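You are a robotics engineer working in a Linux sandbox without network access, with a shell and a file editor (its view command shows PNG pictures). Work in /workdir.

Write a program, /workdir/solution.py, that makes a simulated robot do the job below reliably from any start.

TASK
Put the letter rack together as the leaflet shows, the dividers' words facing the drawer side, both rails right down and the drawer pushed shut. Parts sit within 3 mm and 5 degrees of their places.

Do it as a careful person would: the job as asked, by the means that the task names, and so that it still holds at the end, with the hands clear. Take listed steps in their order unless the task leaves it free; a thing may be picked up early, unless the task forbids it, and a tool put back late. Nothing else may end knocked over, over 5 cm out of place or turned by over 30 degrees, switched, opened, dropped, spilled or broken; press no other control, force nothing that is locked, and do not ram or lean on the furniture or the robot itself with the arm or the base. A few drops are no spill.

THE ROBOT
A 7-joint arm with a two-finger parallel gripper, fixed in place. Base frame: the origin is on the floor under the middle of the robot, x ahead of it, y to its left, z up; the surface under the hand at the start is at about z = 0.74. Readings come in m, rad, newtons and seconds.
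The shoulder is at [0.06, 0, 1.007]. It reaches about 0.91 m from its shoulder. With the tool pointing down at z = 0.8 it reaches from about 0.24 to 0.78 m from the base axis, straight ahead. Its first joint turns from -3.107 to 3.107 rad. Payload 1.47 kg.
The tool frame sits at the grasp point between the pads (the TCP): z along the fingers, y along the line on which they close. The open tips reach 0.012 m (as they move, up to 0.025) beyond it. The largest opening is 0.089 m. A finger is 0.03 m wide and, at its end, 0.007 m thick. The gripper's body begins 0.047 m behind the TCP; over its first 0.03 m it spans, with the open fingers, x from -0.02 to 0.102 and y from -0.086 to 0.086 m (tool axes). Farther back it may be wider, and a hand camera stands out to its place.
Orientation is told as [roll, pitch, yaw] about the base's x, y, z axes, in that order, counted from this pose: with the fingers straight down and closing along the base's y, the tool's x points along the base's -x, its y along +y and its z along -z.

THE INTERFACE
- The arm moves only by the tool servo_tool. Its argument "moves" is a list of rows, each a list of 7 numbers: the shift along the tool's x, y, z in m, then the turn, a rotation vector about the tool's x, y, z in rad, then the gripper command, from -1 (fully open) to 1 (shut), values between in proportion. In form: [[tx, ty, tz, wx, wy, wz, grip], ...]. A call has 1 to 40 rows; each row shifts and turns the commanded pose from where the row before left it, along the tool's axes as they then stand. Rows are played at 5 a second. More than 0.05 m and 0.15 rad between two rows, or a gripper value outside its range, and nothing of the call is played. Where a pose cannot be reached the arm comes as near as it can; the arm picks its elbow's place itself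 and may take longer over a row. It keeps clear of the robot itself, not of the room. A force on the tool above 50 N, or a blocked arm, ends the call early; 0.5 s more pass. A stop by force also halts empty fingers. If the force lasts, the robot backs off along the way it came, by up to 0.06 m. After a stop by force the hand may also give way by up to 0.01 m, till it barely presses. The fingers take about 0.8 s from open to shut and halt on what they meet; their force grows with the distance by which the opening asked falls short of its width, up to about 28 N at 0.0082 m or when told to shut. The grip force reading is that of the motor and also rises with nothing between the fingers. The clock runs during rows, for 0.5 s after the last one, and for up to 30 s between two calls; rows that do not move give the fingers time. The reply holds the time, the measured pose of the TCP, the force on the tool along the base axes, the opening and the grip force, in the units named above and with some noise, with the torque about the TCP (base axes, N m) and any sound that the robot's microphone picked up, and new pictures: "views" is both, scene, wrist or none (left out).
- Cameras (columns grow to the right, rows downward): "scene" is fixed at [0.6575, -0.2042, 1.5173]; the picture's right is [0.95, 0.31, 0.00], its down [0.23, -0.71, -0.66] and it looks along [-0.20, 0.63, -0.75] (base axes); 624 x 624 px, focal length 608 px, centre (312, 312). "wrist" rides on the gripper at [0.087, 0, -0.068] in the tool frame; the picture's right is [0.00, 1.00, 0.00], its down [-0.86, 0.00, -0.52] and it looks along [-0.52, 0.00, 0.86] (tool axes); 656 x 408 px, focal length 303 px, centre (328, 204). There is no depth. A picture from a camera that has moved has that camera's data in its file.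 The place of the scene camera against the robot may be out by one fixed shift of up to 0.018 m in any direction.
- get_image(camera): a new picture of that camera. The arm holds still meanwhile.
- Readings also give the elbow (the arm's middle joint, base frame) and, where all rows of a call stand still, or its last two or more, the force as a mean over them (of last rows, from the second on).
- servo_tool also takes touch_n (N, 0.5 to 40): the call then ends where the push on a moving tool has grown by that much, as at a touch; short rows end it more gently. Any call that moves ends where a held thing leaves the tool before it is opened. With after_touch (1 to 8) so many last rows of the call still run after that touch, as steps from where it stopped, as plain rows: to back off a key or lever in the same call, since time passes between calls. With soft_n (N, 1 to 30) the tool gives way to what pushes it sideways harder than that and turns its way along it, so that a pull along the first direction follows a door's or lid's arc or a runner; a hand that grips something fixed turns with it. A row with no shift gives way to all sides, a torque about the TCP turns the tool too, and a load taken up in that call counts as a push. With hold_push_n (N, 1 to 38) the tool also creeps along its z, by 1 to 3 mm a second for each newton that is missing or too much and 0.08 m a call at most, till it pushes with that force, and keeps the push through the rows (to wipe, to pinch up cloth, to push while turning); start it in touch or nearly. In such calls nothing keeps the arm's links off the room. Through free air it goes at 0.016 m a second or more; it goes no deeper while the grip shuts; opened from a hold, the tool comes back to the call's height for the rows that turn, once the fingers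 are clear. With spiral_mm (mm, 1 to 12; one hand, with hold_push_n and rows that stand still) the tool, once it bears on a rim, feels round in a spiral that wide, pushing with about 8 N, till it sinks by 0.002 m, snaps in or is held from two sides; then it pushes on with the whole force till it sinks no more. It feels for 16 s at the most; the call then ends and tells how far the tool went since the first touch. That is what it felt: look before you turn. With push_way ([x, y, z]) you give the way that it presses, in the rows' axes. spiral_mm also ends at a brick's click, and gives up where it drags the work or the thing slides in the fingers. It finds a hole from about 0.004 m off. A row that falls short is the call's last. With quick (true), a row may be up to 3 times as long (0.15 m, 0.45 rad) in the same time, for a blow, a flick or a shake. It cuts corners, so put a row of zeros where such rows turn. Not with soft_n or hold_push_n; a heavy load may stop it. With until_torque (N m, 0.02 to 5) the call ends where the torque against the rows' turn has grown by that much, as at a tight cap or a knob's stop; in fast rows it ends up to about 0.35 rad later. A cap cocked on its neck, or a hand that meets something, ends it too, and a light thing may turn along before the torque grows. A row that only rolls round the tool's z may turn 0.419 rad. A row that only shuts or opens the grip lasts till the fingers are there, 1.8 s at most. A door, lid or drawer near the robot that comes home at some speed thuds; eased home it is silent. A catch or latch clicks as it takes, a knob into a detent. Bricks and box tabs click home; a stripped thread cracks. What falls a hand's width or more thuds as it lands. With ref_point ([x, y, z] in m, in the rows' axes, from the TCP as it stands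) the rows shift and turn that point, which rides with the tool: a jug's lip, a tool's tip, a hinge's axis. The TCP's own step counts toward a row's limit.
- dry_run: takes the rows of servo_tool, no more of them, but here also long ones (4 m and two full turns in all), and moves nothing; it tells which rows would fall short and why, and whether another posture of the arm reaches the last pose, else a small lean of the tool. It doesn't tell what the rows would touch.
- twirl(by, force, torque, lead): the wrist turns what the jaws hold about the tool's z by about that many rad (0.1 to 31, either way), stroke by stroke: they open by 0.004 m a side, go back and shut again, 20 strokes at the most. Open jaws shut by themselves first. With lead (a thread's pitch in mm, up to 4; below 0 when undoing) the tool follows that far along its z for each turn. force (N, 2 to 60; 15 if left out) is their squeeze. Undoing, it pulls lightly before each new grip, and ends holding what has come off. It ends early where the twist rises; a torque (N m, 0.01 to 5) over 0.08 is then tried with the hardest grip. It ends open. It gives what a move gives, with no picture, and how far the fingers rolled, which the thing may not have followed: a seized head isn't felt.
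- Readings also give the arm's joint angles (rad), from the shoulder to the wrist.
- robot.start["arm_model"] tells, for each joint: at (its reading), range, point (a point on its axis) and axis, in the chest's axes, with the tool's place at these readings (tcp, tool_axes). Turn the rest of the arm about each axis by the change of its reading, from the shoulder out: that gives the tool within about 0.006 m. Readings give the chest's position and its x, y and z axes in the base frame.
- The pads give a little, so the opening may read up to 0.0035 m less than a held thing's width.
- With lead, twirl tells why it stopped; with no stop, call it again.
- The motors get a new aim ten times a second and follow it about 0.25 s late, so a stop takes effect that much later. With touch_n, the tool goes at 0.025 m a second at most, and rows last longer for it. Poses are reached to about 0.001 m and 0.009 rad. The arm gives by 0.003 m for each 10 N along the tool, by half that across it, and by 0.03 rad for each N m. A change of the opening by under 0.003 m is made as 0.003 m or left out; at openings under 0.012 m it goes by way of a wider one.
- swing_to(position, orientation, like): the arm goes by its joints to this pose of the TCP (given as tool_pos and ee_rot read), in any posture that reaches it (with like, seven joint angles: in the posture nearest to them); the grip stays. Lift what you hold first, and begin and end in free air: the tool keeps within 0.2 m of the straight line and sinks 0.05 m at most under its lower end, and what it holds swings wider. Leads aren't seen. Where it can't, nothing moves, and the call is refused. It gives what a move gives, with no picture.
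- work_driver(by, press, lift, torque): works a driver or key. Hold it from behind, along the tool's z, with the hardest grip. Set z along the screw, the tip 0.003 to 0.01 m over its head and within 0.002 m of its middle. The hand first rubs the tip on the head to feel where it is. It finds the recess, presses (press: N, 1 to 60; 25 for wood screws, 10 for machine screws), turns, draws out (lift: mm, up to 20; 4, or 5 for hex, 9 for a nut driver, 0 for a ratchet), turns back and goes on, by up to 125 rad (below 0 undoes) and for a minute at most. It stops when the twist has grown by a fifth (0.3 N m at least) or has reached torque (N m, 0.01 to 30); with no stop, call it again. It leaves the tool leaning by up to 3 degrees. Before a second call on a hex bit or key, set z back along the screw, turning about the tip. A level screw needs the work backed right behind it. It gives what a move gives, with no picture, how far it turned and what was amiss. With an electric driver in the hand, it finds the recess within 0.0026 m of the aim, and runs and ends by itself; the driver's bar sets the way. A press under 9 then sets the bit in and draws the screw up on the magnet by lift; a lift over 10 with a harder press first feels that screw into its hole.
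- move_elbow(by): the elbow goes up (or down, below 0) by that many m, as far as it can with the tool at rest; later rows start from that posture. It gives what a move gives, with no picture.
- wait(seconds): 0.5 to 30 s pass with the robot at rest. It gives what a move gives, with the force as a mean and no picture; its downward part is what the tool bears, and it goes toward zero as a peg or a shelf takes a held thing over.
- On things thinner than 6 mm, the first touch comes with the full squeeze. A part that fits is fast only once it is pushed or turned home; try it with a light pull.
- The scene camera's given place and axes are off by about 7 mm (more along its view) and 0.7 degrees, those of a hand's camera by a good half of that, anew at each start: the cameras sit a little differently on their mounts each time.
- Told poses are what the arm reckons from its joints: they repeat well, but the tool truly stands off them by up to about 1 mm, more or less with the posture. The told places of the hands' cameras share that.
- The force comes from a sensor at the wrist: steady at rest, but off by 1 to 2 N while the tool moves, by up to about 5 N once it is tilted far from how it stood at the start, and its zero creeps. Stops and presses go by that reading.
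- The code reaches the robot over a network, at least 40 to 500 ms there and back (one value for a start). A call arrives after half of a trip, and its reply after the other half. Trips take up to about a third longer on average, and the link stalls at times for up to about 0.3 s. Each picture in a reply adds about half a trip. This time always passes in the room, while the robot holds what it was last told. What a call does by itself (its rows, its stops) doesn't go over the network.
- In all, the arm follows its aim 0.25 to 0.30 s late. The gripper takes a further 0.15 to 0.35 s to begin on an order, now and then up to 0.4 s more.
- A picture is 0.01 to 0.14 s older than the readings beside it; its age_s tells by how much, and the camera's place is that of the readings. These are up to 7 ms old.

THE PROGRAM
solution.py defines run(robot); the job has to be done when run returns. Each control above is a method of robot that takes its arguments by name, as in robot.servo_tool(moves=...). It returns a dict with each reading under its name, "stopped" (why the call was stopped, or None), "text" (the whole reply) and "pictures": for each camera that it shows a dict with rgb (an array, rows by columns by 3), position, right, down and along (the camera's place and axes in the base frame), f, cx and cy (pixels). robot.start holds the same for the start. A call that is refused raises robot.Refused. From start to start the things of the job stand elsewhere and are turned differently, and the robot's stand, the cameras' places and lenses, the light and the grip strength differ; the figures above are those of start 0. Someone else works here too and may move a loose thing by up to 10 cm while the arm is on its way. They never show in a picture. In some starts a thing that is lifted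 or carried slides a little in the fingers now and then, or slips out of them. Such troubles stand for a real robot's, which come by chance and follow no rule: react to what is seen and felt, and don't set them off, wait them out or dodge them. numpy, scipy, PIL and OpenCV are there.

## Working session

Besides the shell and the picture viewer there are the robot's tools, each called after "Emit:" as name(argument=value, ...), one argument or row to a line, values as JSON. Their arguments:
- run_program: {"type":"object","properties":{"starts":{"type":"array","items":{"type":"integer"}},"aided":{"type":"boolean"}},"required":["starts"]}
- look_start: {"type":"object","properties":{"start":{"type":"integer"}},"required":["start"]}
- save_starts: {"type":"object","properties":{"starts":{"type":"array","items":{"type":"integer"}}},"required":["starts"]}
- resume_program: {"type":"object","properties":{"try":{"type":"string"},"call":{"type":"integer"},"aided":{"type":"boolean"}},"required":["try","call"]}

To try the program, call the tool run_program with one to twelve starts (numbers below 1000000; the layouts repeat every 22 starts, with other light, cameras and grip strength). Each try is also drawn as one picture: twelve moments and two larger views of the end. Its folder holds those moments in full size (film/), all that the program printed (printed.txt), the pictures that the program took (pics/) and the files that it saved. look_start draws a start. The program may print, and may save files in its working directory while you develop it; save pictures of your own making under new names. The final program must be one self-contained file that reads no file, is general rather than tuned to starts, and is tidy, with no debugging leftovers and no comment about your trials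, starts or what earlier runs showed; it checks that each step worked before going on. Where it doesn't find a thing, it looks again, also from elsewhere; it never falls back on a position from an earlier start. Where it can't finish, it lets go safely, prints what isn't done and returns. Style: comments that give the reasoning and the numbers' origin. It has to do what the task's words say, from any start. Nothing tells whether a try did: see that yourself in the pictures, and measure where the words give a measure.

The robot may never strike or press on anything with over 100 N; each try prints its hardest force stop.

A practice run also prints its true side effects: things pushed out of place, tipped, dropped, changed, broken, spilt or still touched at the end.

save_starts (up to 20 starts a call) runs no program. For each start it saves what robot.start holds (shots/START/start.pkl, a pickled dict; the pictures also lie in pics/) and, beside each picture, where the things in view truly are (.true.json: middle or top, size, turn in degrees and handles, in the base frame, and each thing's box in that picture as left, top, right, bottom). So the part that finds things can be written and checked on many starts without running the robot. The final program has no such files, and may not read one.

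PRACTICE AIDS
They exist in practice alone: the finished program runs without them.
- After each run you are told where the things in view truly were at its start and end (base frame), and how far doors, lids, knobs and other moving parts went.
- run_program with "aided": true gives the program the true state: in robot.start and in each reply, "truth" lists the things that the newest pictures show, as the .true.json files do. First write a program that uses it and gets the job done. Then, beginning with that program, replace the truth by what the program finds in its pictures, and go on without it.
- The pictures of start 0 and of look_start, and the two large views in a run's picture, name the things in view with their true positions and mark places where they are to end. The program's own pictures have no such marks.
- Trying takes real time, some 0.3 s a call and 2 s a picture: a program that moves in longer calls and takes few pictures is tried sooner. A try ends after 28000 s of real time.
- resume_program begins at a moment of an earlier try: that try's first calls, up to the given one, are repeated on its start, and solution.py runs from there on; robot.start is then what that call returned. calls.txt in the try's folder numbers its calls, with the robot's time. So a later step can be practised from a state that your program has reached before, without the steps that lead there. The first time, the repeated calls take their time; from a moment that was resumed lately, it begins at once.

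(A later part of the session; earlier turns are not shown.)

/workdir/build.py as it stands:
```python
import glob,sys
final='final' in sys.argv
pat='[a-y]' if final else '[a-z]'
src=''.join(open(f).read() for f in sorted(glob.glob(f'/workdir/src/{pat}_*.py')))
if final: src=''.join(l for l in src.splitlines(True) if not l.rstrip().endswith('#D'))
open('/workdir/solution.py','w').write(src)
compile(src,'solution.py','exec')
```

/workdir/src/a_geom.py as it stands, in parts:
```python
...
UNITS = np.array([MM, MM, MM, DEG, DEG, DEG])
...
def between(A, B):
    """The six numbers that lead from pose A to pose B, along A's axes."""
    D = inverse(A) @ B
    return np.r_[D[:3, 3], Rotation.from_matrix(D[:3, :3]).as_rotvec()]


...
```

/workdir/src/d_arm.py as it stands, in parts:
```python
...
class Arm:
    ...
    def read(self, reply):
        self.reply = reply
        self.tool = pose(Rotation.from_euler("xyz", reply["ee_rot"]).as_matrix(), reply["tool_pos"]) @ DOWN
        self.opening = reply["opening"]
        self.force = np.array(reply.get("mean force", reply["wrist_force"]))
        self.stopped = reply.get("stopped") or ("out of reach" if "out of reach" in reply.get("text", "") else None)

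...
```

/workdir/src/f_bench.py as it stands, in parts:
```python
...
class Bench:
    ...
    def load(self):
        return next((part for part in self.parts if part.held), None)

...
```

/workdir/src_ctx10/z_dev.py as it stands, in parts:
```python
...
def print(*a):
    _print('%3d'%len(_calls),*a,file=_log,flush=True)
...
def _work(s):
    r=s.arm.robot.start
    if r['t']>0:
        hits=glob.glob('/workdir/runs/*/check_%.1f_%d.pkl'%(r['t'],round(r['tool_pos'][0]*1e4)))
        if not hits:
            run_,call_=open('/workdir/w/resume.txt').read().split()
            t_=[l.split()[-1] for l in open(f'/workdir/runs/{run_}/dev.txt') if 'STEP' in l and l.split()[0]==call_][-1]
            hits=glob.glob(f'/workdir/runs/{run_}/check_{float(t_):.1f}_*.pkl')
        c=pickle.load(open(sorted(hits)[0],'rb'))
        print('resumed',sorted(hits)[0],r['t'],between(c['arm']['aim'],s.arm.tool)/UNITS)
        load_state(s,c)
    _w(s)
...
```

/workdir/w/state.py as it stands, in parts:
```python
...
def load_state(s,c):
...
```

```bash
cd /workdir && grep -v "measure\|pull [0-9]" runs/034_start105/dev.txt | cut -c1-170 | head -90; echo ======; grep -v "measure\|pull [0-9]" runs/033_start108/dev.txt | cut -c1-170 | head -90
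```

```text
  0 resumed /workdir/runs/028_start107/check_531.8_6762.pkl 237.8 [-174.874 -242.801  -13.4     -0.898   -4.774  -24.534]
  0 STEP find second rail t 237.8
 10   confirm second rail: [0.69 0.64 0.61 0.61] 0.79 0.88
 10   found second rail [  60.199  -38.087 -160.936] 7.1367480207926715 0.596780069298097
 10 STEP review t 258.1
 21   LOSE base  [529.13  297.      0.833]
 21 STEP find base t 288.8
 31   confirm base: [0.3  0.26 0.26 0.24] 0.76 0.40
 49   confirm base: [0.33 0.25 0.25 0.21] 0.83 0.40
 49   UNWIND [-0.581  0.34   1.637  1.843 -0.351  1.333 -1.389] [1.035 0.383 1.029 0.    0.    1.621]
 60   confirm base: [0.27 0.25 0.25 0.14] 0.64 0.43
 60 Mishap: the base is not to be seen
 62 STEP find base t 491.5
 72   confirm base: [0.29 0.26 0.26 0.21] 0.76 0.39
 90   confirm base: [0.34 0.34 0.25 0.21] 0.83 0.41
 93   UNWIND [-1.023  0.56   2.276  2.171 -0.431  1.374 -1.232] [ 0.859  0.464  1.029  0.     0.    -0.003]
101   confirm base: [0.27 0.23 0.23 0.16] 0.65 0.42
101 Mishap: the base is not to be seen
103 STEP find base t 660.5
113   confirm base: [0.29 0.29 0.25 0.24] 0.76 0.38
131   confirm base: [0.34 0.34 0.25 0.21] 0.83 0.41
140   confirm base: [0.26 0.24 0.23 0.15] 0.66 0.40
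140 Mishap: the base is not to be seen
143 Not done: not seen in place: second rail, drawer, pen cup
143 real 684 cpu 374 sim 829 unfinished
======
  0 resumed /workdir/runs/028_start107/check_531.8_6762.pkl 983.1 [24.064 63.449 60.546 -5.013 24.079 23.667]
  0 STEP find second rail t 983.1
 10   confirm second rail: [0.32 0.17 0.1  0.1 ] 0.48 0.66
 10   found second rail [-125.879   57.976 -134.091] 33.981684231333965 2.647779223456571
 10 STEP review t 1003.1
 21   LOSE base  [529.552 297.399   0.79 ]
 21   LOSE second rail  [527.687 310.949  35.486]
 21   LOSE drawer  [764.697 132.231   6.085]
 21   LOSE pen cup  [832.554 243.538   6.131]
 21 STEP find base t 1035.8
 31   confirm base: [0.32 0.24 0.11 0.08] 0.37 0.86
 31   found base [-22.233  37.139   1.914] 2.70437312805627 0.306252041832304
 31 STEP find second rail t 1088.0
 41   confirm second rail: [0.31 0.16 0.16 0.13] 0.44 0.71
 41   found second rail [ 1.756 -3.354  7.079] 42.56556572690518 0.018812424487495143
 41 STEP find_drawer drawer t 1109.3
 51   confirm drawer: [0.11 0.11 0.1  0.1 ] 0.30 0.37
 63   UNWIND [-1.34  -0.712  1.845  1.358  0.682  1.559  1.288] [ 1.088  0.648  1.032 -0.    -0.05  -0.002]
 71   confirm drawer: [0.16 0.15 0.13 0.13] 0.32 0.50
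 80   confirm drawer: [0.08 0.08 0.08 0.08] 0.27 0.32
 80 Mishap: the drawer is not to be seen
 82 STEP find_drawer drawer t 1244.9
 92   confirm drawer: [0.12 0.12 0.11 0.11] 0.18 0.65
110   confirm drawer: [0.19 0.19 0.11 0.11] 0.32 0.59
119   confirm drawer: [0.1  0.08 0.07 0.07] 0.28 0.37
119 Mishap: the drawer is not to be seen
121 STEP find_drawer drawer t 1369.4
131   confirm drawer: [0.12 0.11 0.11 0.1 ] 0.18 0.66
143   UNWIND [-1.347 -0.719  1.843  1.347  0.686  1.564  1.281] [ 1.088  0.648  1.032 -0.    -0.05  -0.002]
151   confirm drawer: [0.15 0.1  0.1  0.1 ] 0.31 0.47
160   confirm drawer: [0.12 0.08 0.07 0.07] 0.27 0.43
160 Mishap: the drawer is not to be seen
163 Not done: not seen in place: second rail, drawer, pen cup
163 real 473 cpu 199 sim 1497 unfinished
```

```bash
cd /workdir && grep -v "measure\|pull [0-9]" runs/032_start107/dev.txt | cut -c1-150 | head -120
```

```text
  0 resumed /workdir/runs/028_start107/check_531.8_6762.pkl 1609.8 [-276.929 -336.335  124.449  -23.374   14.557  112.46 ]
  0 STEP find second rail t 1609.8
 10   confirm second rail: [0.32 0.32 0.31 0.3 ] 0.37 0.86
 10   found second rail [ -37.654  -86.974 -153.947] 14.12534329254278 89.82841585092365
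 10 STEP review t 1629.8
 21   LOSE base  [529.241 293.443   0.986]
 21   LOSE drawer  [753.583 137.428   5.963]
 21 STEP find base t 1665.5
 31   confirm base: [0.41 0.4  0.11 0.05] 0.48 0.86
 31   found base [-175.385  -34.842   -0.607] 0.37859620688962536 0.02670756153532965
 31 STEP find_drawer drawer t 1718.3
 41   confirm drawer: [0.08 0.07 0.06 0.05] 0.25 0.32
 59   confirm drawer: [0.33 0.29 0.16 0.15] 0.38 0.85
 59   found drawer [-507.513  162.89     1.569] 7.532134824941639 1.8042378198163191
 59 STEP bring_base t 1811.0
 65   pin True -0.44245563869604876
 66     pulled None [-8.7  1.8  4.7] [ 75.6 -47.9   0.3]
 71   confirm base: [0.49 0.21 0.14 0.07] 0.56 0.87
 71   against the guess [ 7.55   4.793 -0.159 -0.074 -0.038  1.688]
 71 STEP bring_base t 1857.7
 77   pin True -0.41220597006697
 79     pulled None [-7.3 -2.5  2.9] [108.9  -1.8   0. ]
 84   confirm base: [0.43 0.37 0.15 0.12] 0.47 0.92
 84   against the guess [ 6.17   2.951  0.135  0.117  0.118 -0.559]
 84 STEP fetch second rail t 1898.0
 84   set up: stage 1 width 40 [ -6.285 -24.999  20.   ] [ 0.314  0.559  0.779  0.406 -0.857  0.451]
 94   took second rail: opening 40.0 [-0.13  0.52 -0.61] [-0.305 -0.507  0.83   0.131 -0.127 -0.027]
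 95 STEP set_down second rail t 1931.3
 95   set down at [0.623 0.025 0.808] 89.99999999999999 [ 0.099  0.556  0.814 -0.71   0.341  1.123]
101   set down [-0.43  -0.06  -0.31  -0.038  0.155 -0.123] [-0.02 -0.08  0.74]
103 STEP review t 1957.2
114   LOSE drawer  [244.013 299.542   7.533]
114 STEP find_drawer drawer t 1980.9
124   confirm drawer: [0.49 0.46 0.4  0.35] 0.54 0.91
124   found drawer [  94.676 -114.144   -2.16 ] 5.372946397201317 3.454970590182931
124 STEP bring_base t 2007.5
130   pin True -0.14691412967593465
132     pulled None [-3.1 12.1  3.2] [  36.1 -121.3    0.2]
137   confirm base: [0.53 0.33 0.14 0.1 ] 0.58 0.91
137   against the guess [ 3.108  2.549 -0.567  0.093  0.015 -1.294]
137 STEP bring_base t 2064.1
143   pin True 0.3266841626721195
145     pulled None [-7.1  7.4  3.5] [112.7 -60.4   2.3]
150   confirm base: [0.41 0.1  0.08 0.07] 0.46 0.89
150   against the guess [ 2.782 -3.163  0.95  -0.056 -0.001  1.781]
150 STEP bring_base t 2104.7
150 Mishap: the base is out of reach
151 STEP review t 2108.5
162   LOSE second rail  [622.919  23.091  68.917]
162   LOSE drawer  [338.689 185.398   5.373]
162 STEP find second rail t 2131.9
173   confirm second rail: [0.61 0.6  0.47 0.45] 0.67 0.91
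173   found second rail [18.771 -4.084 -0.516] 68.40116676126962 89.88570363140035
173 STEP find_drawer drawer t 2163.8
183   confirm drawer: [0.09 0.09 0.08 0.08] 0.26 0.35
201   confirm drawer: [0.4  0.38 0.16 0.06] 0.50 0.80
201   found drawer [ 120.292 -238.767   -1.208] 4.165121394672178 7.164122033258401
201 STEP fetch second rail t 2260.9
201   set up: stage 1 width 6 [-64.657   0.     22.861] [ 0.06   0.565  0.873 -0.023 -0.023 -0.766]
210   took second rail: opening 6.0 [0.12 0.69 0.22] [ 0.34  -0.265  0.859  0.1    0.187 -0.056]
211 STEP set_down second rail t 2294.2
211   set down at [0.523 0.289 0.808] 89.99999999999999 [ 0.567  0.524  0.872 -0.008 -0.037 -0.217]
216   set down [-1.282 -0.734 -0.075 -0.079 -0.01   0.229] [ 0.44 -0.03  0.56]
219   took second rail: opening 6.0 [0.54 0.55 0.28] [-0.427 -1.118 -0.403  0.    -0.     0.   ]
221 STEP review t 2339.7
232 STEP fetch second rail t 2362.2
232   set up: stage 0 width 6 [17.665  0.    49.509] [ 0.58   0.497  0.791 -0.167 -0.714 -0.241]
242   took second rail: opening 6.0 [-0.34  0.95  0.29] [ 0.169  0.602  0.768 -0.131  0.094 -0.256]
243 STEP set_down second rail t 2395.4
243   set down at [0.505 0.307 0.74 ] 0.0 [ 0.58   0.528  0.789 -0.609  0.573  0.816]
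248   set down [-0.545  1.292  0.092  0.192 -0.108  0.117] [-0.33  0.48  0.4 ]
251   took second rail: opening 6.0 [0.03 0.53 1.24] [ 0.45   0.285 -0.486  0.383 -0.059  0.344]
253 STEP review t 2418.5
264 STEP fetch second rail t 2442.3
264   room 2.9 [ 0.651  0.571  0.79  -0.121  0.129 -2.408]
274   took second rail: opening 6.0 [0.5  0.17 0.35] [ 0.218  0.678  0.518 -0.101 -0.024  0.115]
275 STEP put_rail second rail t 2474.8
278   LOSE second rail held [506.63  306.242  52.887]
279 STEP find second rail t 2484.7
290   confirm second rail: [0.74 0.73 0.46 0.46] 0.82 0.90
290   found second rail [  1.989  -1.518 -48.932] 3.9542162592062224 90.61279720559445
290 STEP review t 2508.0
301 STEP fetch second rail t 2540.9
301   set up: stage 1 width 40 [ -1.415 -25.672  20.   ] [ 0.574  0.558  0.77  -0.459  0.403  0.861]
311   took second rail: opening 40.0 [0.15 0.33 1.23] [-0.74  -0.02   0.14   0.073 -0.027  0.065]
312 STEP set_down second rail t 2572.2
312   set down at [0.489 0.32  0.808] 89.99999999999999 [ 0.591  0.515  0.809  0.266 -0.922  0.281]
318   set down [-0.399 -0.83   0.215  0.12   0.166 -0.203] [ 0.21 -0.43  0.98]
320 STEP review t 2592.8
331   LOSE drawer  [457.638 -67.067   6.654]
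331 STEP find_drawer drawer t 2618.1
345   confirm drawer: [0.47 0.47 0.25 0.09] 0.55 0.86
345   found drawer [ 1.51  14.421 -3.495] 3.159460635112077 6.107042380494108
345 STEP fetch second rail t 2656.3
345   set up: stage 0 width 6 [-18.335   0.     38.509] [ 0.572  0.544  0.828  0.703  0.215 -1.269]
355   took second rail: opening 6.0 [ 1.19 -0.48  0.08] [-0.555  0.027 -0.191  0.383 -0.338  0.151]
356 STEP set_down second rail t 2697.0
356   set down at [0.48  0.332 0.74 ] 0.0 [ 0.681  0.517  0.779 -0.271 -0.786 -0.332]
361   set down [ 0.698  1.347  0.855  0.     0.049 -0.027] [-0.61 -0.08  1.07]
364   took second rail: opening 6.0 [-0.25  0.87  0.62] [ 0.017 -0.239  0.679  0.     0.    -0.   ]
366 STEP review t 2720.8
377 STEP fetch second rail t 2748.4
377   room 2.9 [ 0.695  0.498  0.79  -0.058 -0.164 -0.353]
387   took second rail: opening 6.0 [0.44 0.13 0.35] [ 0.145 -0.043  0.254  0.1   -0.331 -0.049]
388 STEP put_rail second rail t 2778.1
391     sight 0.88 sag 0.0
393     sight 0.88 sag 0.0
401     left 5.3 push 2.0 slide [0. 0. 0.] [2.43 1.19 1.98]
402     left 4.3 push 3.6 slide [0. 0. 0.] [2.4  0.3  3.63]
403     left 4.3 push 5.0 slide (0, 2, 0) [-0.21  0.13  4.99]
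404     left 4.3 push 2.4 slide (0, -2, 0) [4.01 0.94 2.44]
405     left 4.3 push -0.4 slide (0, 4, 0) [-0.79  0.12 -0.39]
406     left 3.3 push 0.1 slide (0, 4, 0) [-0.94 -0.32  0.1 ]
407     left 2.3 push -0.1 slide (0, 4, 0) [-0.28  0.04 -0.11]
408     left 1.3 push -0.2 slide (0, 4, 0) [-0.29  0.14 -0.17]
409     left 0.3 push -0.1 slide (0, 4, 0) [-0.3   0.14 -0.12]
410     left 0.0 push -0.3 slide (0, 4, 0) [-0.14  0.21 -0.34]
410   in [ 3.191  0.    -0.273 -0.004  0.073 -0.192] None [-0.14  0.21 -0.34]
414   pressed -0.3710809643562385 True [-0.61  0.1   1.38]
416   CHECK second rail 0.91 [ 0.651  0.092  0.138  0.245  0.044 -0.204]
```

```bash
cd /workdir/w && python - <<'E'
s=open('/workdir/src/z_dev.py').read()
a=s.index("        hits=glob.glob('/workdir/runs/*/check_%.1f"); b=s.index("        load_state(s,c)")
s=s[:a]+'''        def miss(f):
            t_,x_=map(float,os.path.basename(f)[6:-4].split('_')); return abs(t_-r['t'])/10+abs(x_-r['tool_pos'][0]*1e4)/10
        hits=[(f,pickle.load(open(f,'rb'))) for f in sorted(glob.glob('/workdir/runs/*/check_*.pkl'),key=miss)[:20] if not any(b in f for b in ('/032_','/033_','/034_'))]
        hits=[(f,c) for f,c in hits if abs(between(c['arm']['aim'],s.arm.tool)/UNITS).max()<4]
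        f,c=hits[0]
        print('resumed',f,r['t'],between(c['arm']['aim'],s.arm.tool)/UNITS)
'''+s[b:]
open('/workdir/src/z_dev.py','w').write(s)
E
rm resume.txt; rm -f /workdir/runs/03[234]_*/check_*; cd .. && python build.py; ls runs/028_start105/check_237* runs/028_start108/check_983* runs/031_start107/check_160*
```

```text
runs/028_start105/check_237.8_3804.pkl
runs/028_start108/check_983.1_7386.pkl
runs/031_start107/check_1604.2_2417.pkl
```

Emit:
resume_program(
  try="028_start108",
  call=319,
)

```text
start 108: the program ran to its end; ended at 1289 s after 121 calls; force stops 0; side effects: none; picture: runs/035_start108/film.png
truly, at the start (base frame, m): letter rack base middle [0.548, 0.414, 0.761], turned -7.0 degrees; red divider middle [0.32, 0.575, 0.784], turned -20.0 degrees; yellow divider middle [0.301, 0.524, 0.794], turned -20.0 degrees; green divider middle [0.357, 0.679, 0.804], turned -20.0 degrees; blue divider middle [0.338, 0.627, 0.814], turned -20.0 degrees; notched rail middle [0.679, 0.253, 0.766], turned 50.0 degrees; notched rail middle [0.718, 0.221, 0.766], turned 50.0 degrees; pen cup middle [0.83, 0.239, 0.783], turned -40.0 degrees; stamp drawer middle [0.75, 0.143, 0.759], turned -40.0 degrees; fittings tray middle [0.743, 0.22, 0.749], turned -40.0 degrees
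truly, at the end (base frame, m): letter rack base middle [0.508, 0.334, 0.761], turned -49.0 degrees; red divider middle [0.451, 0.331, 0.807], turned -49.0 degrees; yellow divider middle [0.474, 0.35, 0.817], turned -49.0 degrees; green divider middle [0.496, 0.37, 0.827], turned -49.0 degrees; blue divider middle [0.519, 0.39, 0.837], turned -49.0 degrees; notched rail middle [0.439, 0.413, 0.802], turned 41.0 degrees; notched rail middle [0.531, 0.308, 0.802], turned 41.0 degrees; pen cup middle [0.579, 0.283, 0.812], turned -103.0 degrees; stamp drawer middle [0.538, 0.248, 0.761], turned -49.0 degrees; fittings tray middle [0.743, 0.22, 0.749], turned -40.0 degrees; leaflet middle [0.765, 0.573, 0.873], turned -48.0 degrees
```

```bash
cd /workdir && grep -v "measure\|pull [0-9]" runs/035_start108/dev.txt | cut -c1-170 | head -70
```

```text
  0 resumed /workdir/runs/028_start108/check_983.1_7386.pkl 983.1 [-0.37   0.129  0.005 -0.    -0.057 -0.   ]
  0 STEP find pen cup t 983.1
 11   confirm pen cup: [0.8  0.78 0.18 0.17] 0.84 0.96
 11   found pen cup [ 85.328 -63.306 -25.628] 30.336953360969087 89.34457362544988
 11     cup end 1 facing 0.57 rim -0.030
 11 STEP review t 1006.1
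 22 STEP fetch pen cup t 1033.9
 22   set up: stage 1 width 48 [11.753  0.    15.817] [ 0.305  0.777  0.78  -0.559 -0.359  2.142]
 30     cup end -1 facing 0.78 rim -0.059
 30     cup end -1 facing 0.91 rim -0.043
 32   took pen cup: opening 47.2 [ 0.14 -0.3   0.69] [ 0.418  0.915 -0.254 -0.179 -0.266 -0.204]
 33 STEP set_down pen cup t 1066.7
 33   set down at [0.603 0.058 0.763] 89.99999999999999 [ 0.083  0.537  0.775 -0.549  0.381  0.965]
 38   set down [ 1.748 -0.684  0.136  0.309  0.122  0.   ] [0.12 0.2  0.99]
 41   took pen cup: opening 47.2 [ 0.34 -0.07  0.77] [ 0.085  0.223  0.087 -0.    -0.    -0.   ]
 43 STEP review t 1101.7
 54 STEP fetch pen cup t 1123.5
 54   set up: stage 0 width 48 [ 9.587  0.    61.426] [ 0.006  0.515  0.777  0.706 -0.428  1.026]
 63     cup end 1 facing 0.26 rim 0.671
 65   took pen cup: opening 48.0 [0.12 0.34 0.54] [ 0.36  -0.071  0.647  0.096  0.214  0.092]
 66 STEP set_down pen cup t 1160.4
 66   set down at [0.584 0.025 0.739] 0.0 [ 0.059  0.532  0.8   -0.414  0.557  0.64 ]
 71   set down [0.088 0.395 0.584 0.176 0.035 0.052] [0.05 0.18 1.33]
 74   took pen cup: opening 48.0 [0.67 0.23 0.65] [ 0.127  0.     0.151 -0.    -0.    -0.   ]
 76 STEP review t 1182.8
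 87 STEP fetch pen cup t 1205.7
 87   room 5.0 [0.046 0.526 0.807 0.    0.003 0.   ]
 95     cup end 1 facing 0.80 rim 0.967
 95     cup end 1 facing 0.83 rim 1.046
 97   took pen cup: opening 46.8 [0.33 0.24 0.53] [-0.718  0.278 -0.067  0.072 -0.279  0.159]
 98 STEP put_cup pen cup t 1236.6
101     sight 0.91 sag 0.0
103     sight 0.91 sag 0.0
110   in [-0.215 -0.595  2.475  0.012  0.175  0.053] True [-0.31  0.21  0.95]
113   CHECK pen cup 0.94 [-0.176  0.343  0.747 -0.    -0.038 -0.   ]
113 STEP check_all t 1271.3
121   CHECK blue divider 0.92 [ 0.226 -0.074 -0.12  -0.116 -0.155  0.055]
121   CHECK green divider 0.87 [ 0.29  -0.11   0.129  0.011 -0.064 -0.083]
121   CHECK yellow divider 0.91 [ 0.237 -0.04   0.036  0.116  0.083  0.066]
121   CHECK red divider 0.92 [ 0.278  0.024  0.008  0.212 -0.058 -0.034]
121   CHECK first rail 0.90 [-0.108  0.286  0.187  0.111  0.008  0.04 ]
121   CHECK second rail 0.89 [-0.219  0.118 -0.105  0.089 -0.105  0.107]
121   CHECK drawer 0.87 [-0.421 -0.133  0.043  0.171 -0.105 -0.15 ]
121   CHECK pen cup 0.91 [-0.228  0.042  0.848  0.045 -0.05   0.   ]
121 real 238 cpu 23 sim 1289 FINISHED
```

Emit:
resume_program(
  try="028_start105",
  call=75,
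)

```text
start 105: the program ran to its end; ended at 238 s after 0 calls; force stops 0; side effects: rack blue is still touched; picture: runs/036_start105/film.png
truly, at the start (base frame, m): letter rack base middle [0.513, 0.386, 0.761], turned 66.0 degrees; red divider middle [0.296, 0.573, 0.784], turned -53.0 degrees; yellow divider middle [0.252, 0.54, 0.794], turned -53.0 degrees; green divider middle [0.384, 0.638, 0.804], turned -53.0 degrees; blue divider middle [0.34, 0.606, 0.814], turned -53.0 degrees; notched rail middle [0.672, 0.249, 0.766], turned 47.0 degrees; notched rail middle [0.709, 0.215, 0.766], turned 47.0 degrees; pen cup middle [0.822, 0.227, 0.783], turned -43.0 degrees; stamp drawer middle [0.738, 0.135, 0.759], turned -43.0 degrees
truly, at the end (base frame, m): letter rack base middle [0.43, 0.334, 0.761], turned 71.0 degrees; red divider middle [0.296, 0.573, 0.784], turned -53.0 degrees; yellow divider middle [0.252, 0.54, 0.794], turned -53.0 degrees; green divider middle [0.384, 0.638, 0.804], turned -53.0 degrees; blue divider middle [0.377, 0.315, 0.886], turned 70.0 degrees; notched rail middle [0.672, 0.249, 0.766], turned 47.0 degrees; notched rail middle [0.709, 0.215, 0.766], turned 47.0 degrees; pen cup middle [0.822, 0.227, 0.783], turned -43.0 degrees; stamp drawer middle [0.738, 0.135, 0.759], turned -43.0 degrees; divider tray middle [0.328, 0.597, 0.749], turned -53.0 degrees; fittings tray middle [0.734, 0.212, 0.749], turned -43.0 degrees
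CRASH
```

```bash
cd /workdir && cat runs/036_start105/dev.txt | tail -20; sed -n '/^ 70 STEP/,/^ 81 STEP/p' runs/028_start105/dev.txt
```

```text
  0 Traceback (most recent call last):
  File "solution.py", line 2311, in run
    try: _run(_Robot(robot))
         ~~~~^^^^^^^^^^^^^^^
  File "solution.py", line 2271, in run
    job.work()
    ~~~~~~~~^^
  File "solution.py", line 2329, in _work
    hits=[(f,c) for f,c in hits if abs(between(c['arm']['aim'],s.arm.tool)/UNITS).max()<4]
                                               ~^^^^^^^
KeyError: 'arm'

  0 real 0 cpu 1 sim 238 unfinished
 70 STEP put_divider blue divider t 210.2
 72     sight 0.83 sag 0.0
 72     measure base 0.97 (1: 0.97) [ 0.022 -0.277  0.28  -0.003  0.041 -0.013]
 73 Mishap: the blue divider was stopped on its way down
 75 STEP set_down blue divider t 237.8
 75   set down at [0.232 0.357 0.739] 0.0 [ 1.122  0.397  0.874 -0.001 -0.     0.272]
 79   set down [ 1.277 -0.103 17.262  0.171 -0.223  0.104] [0.16 0.16 0.97]
 81 STEP review t 257.0
```

```bash
cd /workdir && sed -i "s/hits=\[(f,c) for f,c in hits if abs/hits=[(f,c) for f,c in hits if 'arm' in c and abs/" src/z_dev.py && python build.py
```

```text
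(no output)
```

Emit:
resume_program(
  try="028_start105",
  call=75,
)

```text
start 105: the program ran to its end; ended at 952 s after 276 calls; force stops 0; side effects: none; picture: runs/037_start105/film.png
truly, at the start (base frame, m): letter rack base middle [0.513, 0.386, 0.761], turned 66.0 degrees; red divider middle [0.296, 0.573, 0.784], turned -53.0 degrees; yellow divider middle [0.252, 0.54, 0.794], turned -53.0 degrees; green divider middle [0.384, 0.638, 0.804], turned -53.0 degrees; blue divider middle [0.34, 0.606, 0.814], turned -53.0 degrees; notched rail middle [0.672, 0.249, 0.766], turned 47.0 degrees; notched rail middle [0.709, 0.215, 0.766], turned 47.0 degrees; pen cup middle [0.822, 0.227, 0.783], turned -43.0 degrees; stamp drawer middle [0.738, 0.135, 0.759], turned -43.0 degrees
truly, at the end (base frame, m): letter rack base middle [0.43, 0.334, 0.761], turned 71.0 degrees; red divider middle [0.461, 0.286, 0.807], turned 71.0 degrees; yellow divider middle [0.433, 0.296, 0.817], turned 71.0 degrees; green divider middle [0.405, 0.306, 0.827], turned 71.0 degrees; blue divider middle [0.376, 0.316, 0.837], turned 71.0 degrees; notched rail middle [0.442, 0.367, 0.802], turned -19.0 degrees; notched rail middle [0.395, 0.235, 0.802], turned 161.0 degrees; pen cup middle [0.44, 0.421, 0.812], turned 11.0 degrees; stamp drawer middle [0.49, 0.403, 0.761], turned 71.0 degrees; divider tray middle [0.315, 0.574, 0.749], turned -52.0 degrees; leaflet middle [0.724, 0.624, 0.873], turned -43.0 degrees; fittings tray middle [0.734, 0.212, 0.749], turned -43.0 degrees
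```

```bash
cd /workdir && cat w/sum.sh && grep -v "measure\|pull [0-9]" runs/037_start105/dev.txt | cut -c1-150 | head -24; ls w/drill.py 2>&1
```

```text
#!/bin/bash
# sum.sh RUN : troubles and ends of all starts of a run
for d in /workdir/runs/$1_start*; do echo "== ${d##*/} $(grep -c 'STEP bring' $d/dev.txt) pulls; $(tail -1 $d/dev.txt)"; grep 'DROP\|set up\|Mishap\|Not done\|found\|Error\|set down \[\|cup end' $d/dev.txt | sed -E 's/the commanded pose.*//; s/the force on the tool changed.*/touch/; s/the hand was stopped on its way/stopped/; s/([0-9]\.[0-9]{2})[0-9]+/\1/g; s/  +/ /g; s/(found [a-z ]+)\[[^]]*\]/\1/' | grep -v "Mishap: the held thing" | cut -c1-120 | awk '{k=$0; sub(/^ *[0-9]+/,"",k); gsub(/[-0-9.]+/,"",k); if (k ~ /Mishap/ && ++n[k]>2) {if(n[k]==3) print "..."; stop=1}; if(!stop||k~/Not done/) print}'; done
  0 resumed /workdir/runs/028_start105/check_237.8_3804.pkl 237.8 [ 0.005  0.249 -0.233 -0.145  0.05   0.192]
  0 STEP set_down blue divider t 237.8
  0   set down at [0.232 0.357 0.739] 0.0 [ 1.122  0.397  0.874 -0.001 -0.     0.272]
  5   set down [ 0.19  -0.702 22.462  0.056  0.178  0.104] [-0.06 -0.19  0.66]
  8   took blue divider: opening 6.0 [ 0.1  -0.17  0.12] [ 0.027 -0.411 -0.562 -0.    -0.     0.   ]
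 10 STEP review t 261.9
 21 STEP fetch blue divider t 281.2
 21   room 5.0 [1.123 0.397 0.873 0.007 0.002 0.272]
 30   took blue divider: opening 6.0 [-0.04 -0.17  0.17] [-0.109 -0.324  0.507 -0.072  0.058  0.098]
 31 STEP put_divider blue divider t 305.6
 34     sight 0.93 sag 0.0
 36     sight 0.93 sag 0.0
 39   down [-0.231  0.071  1.817  0.037  0.183 -0.21 ] True [0.03 0.21 1.15]
 41   at the end [ 0.661  0.24   1.82  -0.135  0.298 -0.21 ] True [-0.77 -1.29  0.35]
 42   in [ 2.285  0.558  2.274  0.241 -0.203 -0.095] 1.7994826470831837 False [-2.57 -4.99  7.15]
 45   CHECK blue divider 0.94 [ 0.126  0.424  0.104  0.058  0.023 -0.001]
 45 STEP shift_tray [-0.013 -0.025  0.   ] t 338.3
 55   took yellow divider: opening 6.0 [-0.02 -0.18  0.51] [ 0.37   0.451  0.521  0.075  0.105 -0.207]
 56   tray shifted [-12.845 -25.206   0.   ] None [1.3 2.2 1.2] [0.17, -0.1, 0.08] 0.006
 65 STEP fetch green divider t 373.5
 65   room 4.3 [ 1.103  0.692  0.862 -0.001 -0.001 -2.02 ]
 73   words 0.298 seen 1.00 side -1.0
 75   took green divider: opening 6.0 [-0.06 -0.45  0.59] [-0.037 -0.026  0.385  0.176  0.102 -0.101]
 76 STEP put_divider green divider t 394.6
ls: cannot access 'w/drill.py': No such file or directory
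```

Emit:
run_program(
  starts=[112,113,114,115,116,117,118,119,120,121,122,123],
)

```text
start 112: the program ran to its end; ended at 828 s after 333 calls; force stops 0; side effects: none; picture: runs/038_start112/film.png
truly, at the start (base frame, m): letter rack base middle [0.536, 0.372, 0.761], turned 56.0 degrees; red divider middle [0.364, 0.519, 0.784], turned -49.0 degrees; yellow divider middle [0.323, 0.483, 0.794], turned -49.0 degrees; green divider middle [0.448, 0.591, 0.804], turned -49.0 degrees; blue divider middle [0.406, 0.555, 0.814], turned -49.0 degrees; notched rail middle [0.716, 0.232, 0.766], turned 31.0 degrees; notched rail middle [0.742, 0.19, 0.766], turned 31.0 degrees; pen cup middle [0.853, 0.169, 0.783], turned -59.0 degrees; stamp drawer middle [0.747, 0.105, 0.759], turned -59.0 degrees; divider tray middle [0.395, 0.545, 0.749], turned -49.0 degrees
truly, at the end (base frame, m): letter rack base middle [0.476, 0.31, 0.761], turned 60.0 degrees; red divider middle [0.498, 0.257, 0.807], turned 60.0 degrees; yellow divider middle [0.472, 0.273, 0.817], turned 60.0 degrees; green divider middle [0.446, 0.288, 0.827], turned 60.0 degrees; blue divider middle [0.42, 0.303, 0.837], turned 60.0 degrees; notched rail middle [0.424, 0.22, 0.802], turned 150.0 degrees; notched rail middle [0.494, 0.34, 0.802], turned 150.0 degrees; pen cup middle [0.502, 0.394, 0.812], turned 68.0 degrees; stamp drawer middle [0.549, 0.366, 0.761], turned 60.0 degrees; divider tray middle [0.385, 0.533, 0.749], turned -49.0 degrees; leaflet middle [0.774, 0.561, 0.873], turned -40.0 degrees; fittings tray middle [0.765, 0.18, 0.749], turned -59.0 degrees

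start 113: the program ran to its end; ended at 323 s after 169 calls; force stops 0; side effects: none; picture: runs/038_start113/film.png
truly, at the start (base frame, m): letter rack base middle [0.528, 0.364, 0.761], turned -140.0 degrees; red divider middle [0.317, 0.56, 0.784], turned -27.0 degrees; yellow divider middle [0.293, 0.511, 0.794], turned -27.0 degrees; green divider middle [0.366, 0.659, 0.804], turned -27.0 degrees; blue divider middle [0.342, 0.61, 0.814], turned -27.0 degrees; notched rail middle [0.664, 0.274, 0.766], turned 45.0 degrees; notched rail middle [0.7, 0.239, 0.766], turned 45.0 degrees; pen cup middle [0.813, 0.245, 0.783], turned -45.0 degrees; stamp drawer middle [0.724, 0.158, 0.759], turned -45.0 degrees; divider tray middle [0.335, 0.596, 0.749], turned -27.0 degrees
truly, at the end (base frame, m): letter rack base middle [0.528, 0.364, 0.761], turned -140.0 degrees; red divider middle [0.317, 0.56, 0.784], turned -27.0 degrees; yellow divider middle [0.293, 0.511, 0.794], turned -27.0 degrees; green divider middle [0.366, 0.659, 0.804], turned -27.0 degrees; blue divider middle [0.342, 0.61, 0.814], turned -27.0 degrees; notched rail middle [0.664, 0.274, 0.766], turned 45.0 degrees; notched rail middle [0.7, 0.239, 0.766], turned 45.0 degrees; pen cup middle [0.813, 0.245, 0.783], turned -45.0 degrees; stamp drawer middle [0.724, 0.158, 0.759], turned -45.0 degrees; fittings tray middle [0.724, 0.235, 0.749], turned -45.0 degrees; leaflet middle [0.763, 0.563, 0.873], turned -39.0 degrees

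start 114: the program ran to its end; ended at 850 s after 319 calls; force stops 0; side effects: none; picture: runs/038_start114/film.png
truly, at the start (base frame, m): letter rack base middle [0.486, 0.375, 0.761], turned -48.0 degrees; red divider middle [0.31, 0.559, 0.784], turned -46.0 degrees; yellow divider middle [0.27, 0.522, 0.794], turned -46.0 degrees; green divider middle [0.39, 0.635, 0.804], turned -46.0 degrees; blue divider middle [0.35, 0.597, 0.814], turned -46.0 degrees; notched rail middle [0.673, 0.254, 0.766], turned 37.0 degrees; notched rail middle [0.702, 0.214, 0.766], turned 37.0 degrees; pen cup middle [0.815, 0.204, 0.783], turned -53.0 degrees; stamp drawer middle [0.716, 0.13, 0.759], turned -53.0 degrees; divider tray middle [0.339, 0.587, 0.749], turned -46.0 degrees
truly, at the end (base frame, m): letter rack base middle [0.487, 0.374, 0.761], turned -48.0 degrees; red divider middle [0.43, 0.37, 0.807], turned -48.0 degrees; yellow divider middle [0.452, 0.39, 0.817], turned -48.0 degrees; green divider middle [0.474, 0.41, 0.827], turned -48.0 degrees; blue divider middle [0.496, 0.431, 0.837], turned -48.0 degrees; notched rail middle [0.416, 0.452, 0.802], turned 42.0 degrees; notched rail middle [0.51, 0.348, 0.802], turned 43.0 degrees; pen cup middle [0.559, 0.325, 0.812], turned -36.0 degrees; stamp drawer middle [0.519, 0.288, 0.761], turned -48.0 degrees; fittings tray middle [0.726, 0.207, 0.749], turned -53.0 degrees; leaflet middle [0.735, 0.594, 0.873], turned -39.0 degrees; divider tray middle [0.328, 0.566, 0.749], turned -46.0 degrees

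start 115: the program ran to its end; ended at 862 s after 367 calls; force stops 0; side effects: none; picture: runs/038_start115/film.png
truly, at the start (base frame, m): letter rack base middle [0.473, 0.474, 0.761], turned -73.0 degrees; red divider middle [0.248, 0.636, 0.784], turned -41.0 degrees; yellow divider middle [0.212, 0.595, 0.794], turned -41.0 degrees; green divider middle [0.321, 0.719, 0.804], turned -41.0 degrees; blue divider middle [0.285, 0.677, 0.814], turned -41.0 degrees; notched rail middle [0.652, 0.337, 0.766], turned 32.0 degrees; notched rail middle [0.679, 0.295, 0.766], turned 32.0 degrees; pen cup middle [0.791, 0.277, 0.783], turned -58.0 degrees; stamp drawer middle [0.686, 0.211, 0.759], turned -58.0 degrees
truly, at the end (base frame, m): letter rack base middle [0.428, 0.403, 0.761], turned -98.0 degrees; red divider middle [0.388, 0.443, 0.807], turned -98.0 degrees; yellow divider middle [0.418, 0.439, 0.817], turned -98.0 degrees; green divider middle [0.448, 0.436, 0.827], turned -98.0 degrees; blue divider middle [0.477, 0.432, 0.837], turned -98.0 degrees; notched rail middle [0.442, 0.507, 0.802], turned 173.0 degrees; notched rail middle [0.423, 0.368, 0.802], turned -7.0 degrees; pen cup middle [0.437, 0.316, 0.812], turned -37.0 degrees; stamp drawer middle [0.383, 0.323, 0.761], turned -98.0 degrees; fittings tray middle [0.702, 0.286, 0.749], turned -58.0 degrees

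start 116: the program ran to its end; ended at 674 s after 288 calls; force stops 0; side effects: none; picture: runs/038_start116/film.png
truly, at the start (base frame, m): letter rack base middle [0.479, 0.394, 0.761], turned -123.0 degrees; red divider middle [0.298, 0.574, 0.784], turned -60.0 degrees; yellow divider middle [0.251, 0.547, 0.794], turned -60.0 degrees; green divider middle [0.393, 0.63, 0.804], turned -60.0 degrees; blue divider middle [0.346, 0.602, 0.814], turned -60.0 degrees; notched rail middle [0.677, 0.281, 0.766], turned 31.0 degrees; notched rail middle [0.703, 0.238, 0.766], turned 31.0 degrees; pen cup middle [0.814, 0.217, 0.783], turned -59.0 degrees; stamp drawer middle [0.708, 0.153, 0.759], turned -59.0 degrees; divider tray middle [0.333, 0.595, 0.749], turned -60.0 degrees
truly, at the end (base frame, m): letter rack base middle [0.483, 0.36, 0.761], turned -115.0 degrees; red divider middle [0.458, 0.411, 0.807], turned -115.0 degrees; yellow divider middle [0.485, 0.398, 0.817], turned -115.0 degrees; green divider middle [0.512, 0.385, 0.827], turned -115.0 degrees; blue divider middle [0.539, 0.373, 0.837], turned -115.0 degrees; notched rail middle [0.528, 0.455, 0.802], turned 155.0 degrees; notched rail middle [0.469, 0.328, 0.802], turned -25.0 degrees; pen cup middle [0.465, 0.274, 0.812], turned -50.0 degrees; stamp drawer middle [0.416, 0.298, 0.761], turned -115.0 degrees; fittings tray middle [0.726, 0.228, 0.749], turned -59.0 degrees; divider tray middle [0.322, 0.577, 0.749], turned -59.0 degrees

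start 117: the program ran to its end; ended at 966 s after 388 calls; force stops 0; side effects: none; picture: runs/038_start117/film.png
truly, at the start (base frame, m): letter rack base middle [0.595, 0.402, 0.761], turned 133.0 degrees; red divider middle [0.35, 0.534, 0.784], turned -42.0 degrees; yellow divider middle [0.313, 0.493, 0.794], turned -42.0 degrees; green divider middle [0.424, 0.616, 0.804], turned -42.0 degrees; blue divider middle [0.387, 0.575, 0.814], turned -42.0 degrees; notched rail middle [0.71, 0.219, 0.766], turned 47.0 degrees; notched rail middle [0.746, 0.185, 0.766], turned 47.0 degrees; pen cup middle [0.859, 0.196, 0.783], turned -43.0 degrees; stamp drawer middle [0.774, 0.105, 0.759], turned -43.0 degrees
truly, at the end (base frame, m): letter rack base middle [0.482, 0.215, 0.761], turned -152.0 degrees; red divider middle [0.492, 0.271, 0.807], turned -152.0 degrees; yellow divider middle [0.506, 0.244, 0.817], turned -152.0 degrees; green divider middle [0.52, 0.218, 0.827], turned -152.0 degrees; blue divider middle [0.534, 0.192, 0.837], turned -152.0 degrees; notched rail middle [0.452, 0.198, 0.802], turned -62.0 degrees; notched rail middle [0.575, 0.264, 0.802], turned -62.0 degrees; pen cup middle [0.417, 0.156, 0.812], turned -29.0 degrees; stamp drawer middle [0.391, 0.204, 0.761], turned -152.0 degrees; fittings tray middle [0.771, 0.182, 0.749], turned -43.0 degrees

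start 118: the program ran to its end; ended at 823 s after 331 calls; force stops 0; side effects: none; picture: runs/038_start118/film.png
truly, at the start (base frame, m): letter rack base middle [0.556, 0.427, 0.761], turned -89.0 degrees; red divider middle [0.312, 0.583, 0.784], turned -51.0 degrees; yellow divider middle [0.269, 0.548, 0.794], turned -51.0 degrees; green divider middle [0.397, 0.652, 0.804], turned -51.0 degrees; blue divider middle [0.354, 0.617, 0.814], turned -51.0 degrees; notched rail middle [0.675, 0.27, 0.766], turned 42.0 degrees; notched rail middle [0.708, 0.233, 0.766], turned 42.0 degrees; pen cup middle [0.821, 0.233, 0.783], turned -48.0 degrees; stamp drawer middle [0.728, 0.151, 0.759], turned -48.0 degrees; divider tray middle [0.343, 0.608, 0.749], turned -51.0 degrees
truly, at the end (base frame, m): letter rack base middle [0.501, 0.331, 0.761], turned -113.0 degrees; red divider middle [0.474, 0.381, 0.807], turned -113.0 degrees; yellow divider middle [0.502, 0.369, 0.817], turned -113.0 degrees; green divider middle [0.529, 0.357, 0.827], turned -113.0 degrees; blue divider middle [0.557, 0.345, 0.837], turned -113.0 degrees; notched rail middle [0.489, 0.298, 0.802], turned 157.0 degrees; notched rail middle [0.543, 0.427, 0.802], turned -23.0 degrees; pen cup middle [0.486, 0.244, 0.812], turned -56.0 degrees; stamp drawer middle [0.437, 0.266, 0.761], turned -113.0 degrees; fittings tray middle [0.733, 0.227, 0.749], turned -49.0 degrees

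start 119: the program ran to its end; ended at 667 s after 280 calls; force stops 0; side effects: none; picture: runs/038_start119/film.png
truly, at the start (base frame, m): letter rack base middle [0.684, 0.033, 0.761], turned 180.0 degrees; red divider middle [0.616, 0.255, 0.784], turned -86.0 degrees; yellow divider middle [0.561, 0.251, 0.794], turned -86.0 degrees; green divider middle [0.725, 0.262, 0.804], turned -86.0 degrees; blue divider middle [0.67, 0.258, 0.814], turned -86.0 degrees; notched rail middle [0.658, -0.225, 0.766], turned 6.0 degrees; notched rail middle [0.664, -0.275, 0.766], turned 6.0 degrees; pen cup middle [0.756, -0.34, 0.783], turned -84.0 degrees; stamp drawer middle [0.633, -0.353, 0.759], turned -84.0 degrees; divider tray middle [0.655, 0.257, 0.749], turned -86.0 degrees
truly, at the end (base frame, m): letter rack base middle [0.617, -0.041, 0.761], turned -158.0 degrees; red divider middle [0.633, 0.014, 0.807], turned -158.0 degrees; yellow divider middle [0.644, -0.014, 0.817], turned -158.0 degrees; green divider middle [0.655, -0.042, 0.827], turned -158.0 degrees; blue divider middle [0.666, -0.07, 0.837], turned -158.0 degrees; notched rail middle [0.585, -0.054, 0.802], turned 112.0 degrees; notched rail middle [0.715, -0.003, 0.802], turned -68.0 degrees; pen cup middle [0.545, -0.091, 0.812], turned -76.0 degrees; stamp drawer middle [0.525, -0.041, 0.761], turned -158.0 degrees; fittings tray middle [0.681, -0.293, 0.749], turned -84.0 degrees; divider tray middle [0.633, 0.249, 0.749], turned -86.0 degrees

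start 120: the program ran to its end; ended at 928 s after 356 calls; force stops 0; side effects: none; picture: runs/038_start120/film.png
truly, at the start (base frame, m): letter rack base middle [0.559, 0.403, 0.761], turned 137.0 degrees; red divider middle [0.326, 0.562, 0.784], turned -41.0 degrees; yellow divider middle [0.289, 0.52, 0.794], turned -41.0 degrees; green divider middle [0.398, 0.645, 0.804], turned -41.0 degrees; blue divider middle [0.362, 0.603, 0.814], turned -41.0 degrees; notched rail middle [0.684, 0.233, 0.766], turned 57.0 degrees; notched rail middle [0.726, 0.206, 0.766], turned 57.0 degrees; pen cup middle [0.835, 0.237, 0.783], turned -33.0 degrees; stamp drawer middle [0.768, 0.132, 0.759], turned -33.0 degrees
truly, at the end (base frame, m): letter rack base middle [0.484, 0.249, 0.761], turned -150.0 degrees; red divider middle [0.492, 0.305, 0.807], turned -151.0 degrees; yellow divider middle [0.507, 0.279, 0.817], turned -151.0 degrees; green divider middle [0.522, 0.253, 0.827], turned -151.0 degrees; blue divider middle [0.537, 0.227, 0.837], turned -151.0 degrees; notched rail middle [0.454, 0.232, 0.802], turned -60.0 degrees; notched rail middle [0.575, 0.301, 0.802], turned -60.0 degrees; pen cup middle [0.421, 0.189, 0.812], turned -21.0 degrees; stamp drawer middle [0.394, 0.236, 0.761], turned -150.0 degrees; divider tray middle [0.352, 0.593, 0.749], turned -41.0 degrees; fittings tray middle [0.751, 0.208, 0.749], turned -33.0 degrees

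start 121: the program ran to its end; ended at 1054 s after 437 calls; force stops 0; side effects: none; picture: runs/038_start121/film.png
truly, at the start (base frame, m): letter rack base middle [0.614, -0.043, 0.761], turned -8.0 degrees; red divider middle [0.619, 0.284, 0.784], turned -88.0 degrees; yellow divider middle [0.564, 0.282, 0.794], turned -88.0 degrees; green divider middle [0.729, 0.289, 0.804], turned -88.0 degrees; blue divider middle [0.674, 0.287, 0.814], turned -88.0 degrees; notched rail middle [0.676, -0.222, 0.766], turned -3.0 degrees; notched rail middle [0.673, -0.272, 0.766], turned -3.0 degrees; pen cup middle [0.754, -0.352, 0.783], turned -93.0 degrees; stamp drawer middle [0.63, -0.345, 0.759], turned -93.0 degrees; fittings tray middle [0.687, -0.293, 0.749], turned -93.0 degrees
truly, at the end (base frame, m): letter rack base middle [0.454, -0.094, 0.761], turned 160.0 degrees; red divider middle [0.502, -0.064, 0.807], turned 160.0 degrees; yellow divider middle [0.492, -0.092, 0.817], turned 160.0 degrees; green divider middle [0.482, -0.12, 0.827], turned 160.0 degrees; blue divider middle [0.472, -0.148, 0.837], turned 160.0 degrees; notched rail middle [0.421, -0.082, 0.802], turned 70.0 degrees; notched rail middle [0.552, -0.13, 0.802], turned 70.0 degrees; pen cup middle [0.367, -0.084, 0.812], turned -89.0 degrees; stamp drawer middle [0.386, -0.033, 0.761], turned 160.0 degrees

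start 122: the program ran to its end; ended at 824 s after 330 calls; force stops 0; side effects: none; picture: runs/038_start122/film.png
truly, at the start (base frame, m): letter rack base middle [0.537, 0.468, 0.761], turned 99.0 degrees; red divider middle [0.255, 0.621, 0.784], turned -52.0 degrees; yellow divider middle [0.211, 0.587, 0.794], turned -52.0 degrees; green divider middle [0.341, 0.689, 0.804], turned -52.0 degrees; blue divider middle [0.298, 0.655, 0.814], turned -52.0 degrees; notched rail middle [0.654, 0.294, 0.766], turned 31.0 degrees; notched rail middle [0.68, 0.252, 0.766], turned 31.0 degrees; pen cup middle [0.791, 0.232, 0.783], turned -59.0 degrees; stamp drawer middle [0.685, 0.167, 0.759], turned -59.0 degrees; divider tray middle [0.286, 0.646, 0.749], turned -52.0 degrees; fittings tray middle [0.703, 0.242, 0.749], turned -59.0 degrees
truly, at the end (base frame, m): letter rack base middle [0.435, 0.326, 0.761], turned -152.0 degrees; red divider middle [0.444, 0.382, 0.807], turned -152.0 degrees; yellow divider middle [0.458, 0.356, 0.817], turned -152.0 degrees; green divider middle [0.473, 0.329, 0.827], turned -152.0 degrees; blue divider middle [0.487, 0.303, 0.837], turned -152.0 degrees; notched rail middle [0.404, 0.31, 0.802], turned 118.0 degrees; notched rail middle [0.527, 0.375, 0.802], turned 118.0 degrees; pen cup middle [0.369, 0.268, 0.812], turned -30.0 degrees; stamp drawer middle [0.344, 0.316, 0.761], turned -152.0 degrees; divider tray middle [0.286, 0.643, 0.749], turned -52.0 degrees

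start 123: the program ran to its end; ended at 806 s after 336 calls; force stops 0; side effects: none; picture: runs/038_start123/film.png
truly, at the start (base frame, m): letter rack base middle [0.705, 0.002, 0.761], turned -17.0 degrees; red divider middle [0.624, 0.26, 0.784], turned -95.0 degrees; yellow divider middle [0.569, 0.265, 0.794], turned -95.0 degrees; green divider middle [0.734, 0.251, 0.804], turned -95.0 degrees; blue divider middle [0.679, 0.256, 0.814], turned -95.0 degrees; notched rail middle [0.647, -0.225, 0.766], turned 13.0 degrees; notched rail middle [0.658, -0.274, 0.766], turned 13.0 degrees; pen cup middle [0.757, -0.328, 0.783], turned -77.0 degrees; stamp drawer middle [0.636, -0.355, 0.759], turned -77.0 degrees
truly, at the end (base frame, m): letter rack base middle [0.63, 0.042, 0.761], turned 1.0 degrees; red divider middle [0.597, -0.004, 0.807], turned 1.0 degrees; yellow divider middle [0.596, 0.026, 0.817], turned 1.0 degrees; green divider middle [0.595, 0.057, 0.827], turned 1.0 degrees; blue divider middle [0.595, 0.086, 0.837], turned 1.0 degrees; notched rail middle [0.665, 0.043, 0.802], turned -89.0 degrees; notched rail middle [0.526, 0.04, 0.802], turned 92.0 degrees; pen cup middle [0.715, 0.064, 0.812], turned -51.0 degrees; stamp drawer middle [0.716, 0.01, 0.761], turned 1.0 degrees; leaflet middle [0.961, 0.007, 0.873], turned -91.0 degrees; divider tray middle [0.638, 0.248, 0.749], turned -95.0 degrees; fittings tray middle [0.677, -0.29, 0.749], turned -77.0 degrees
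```

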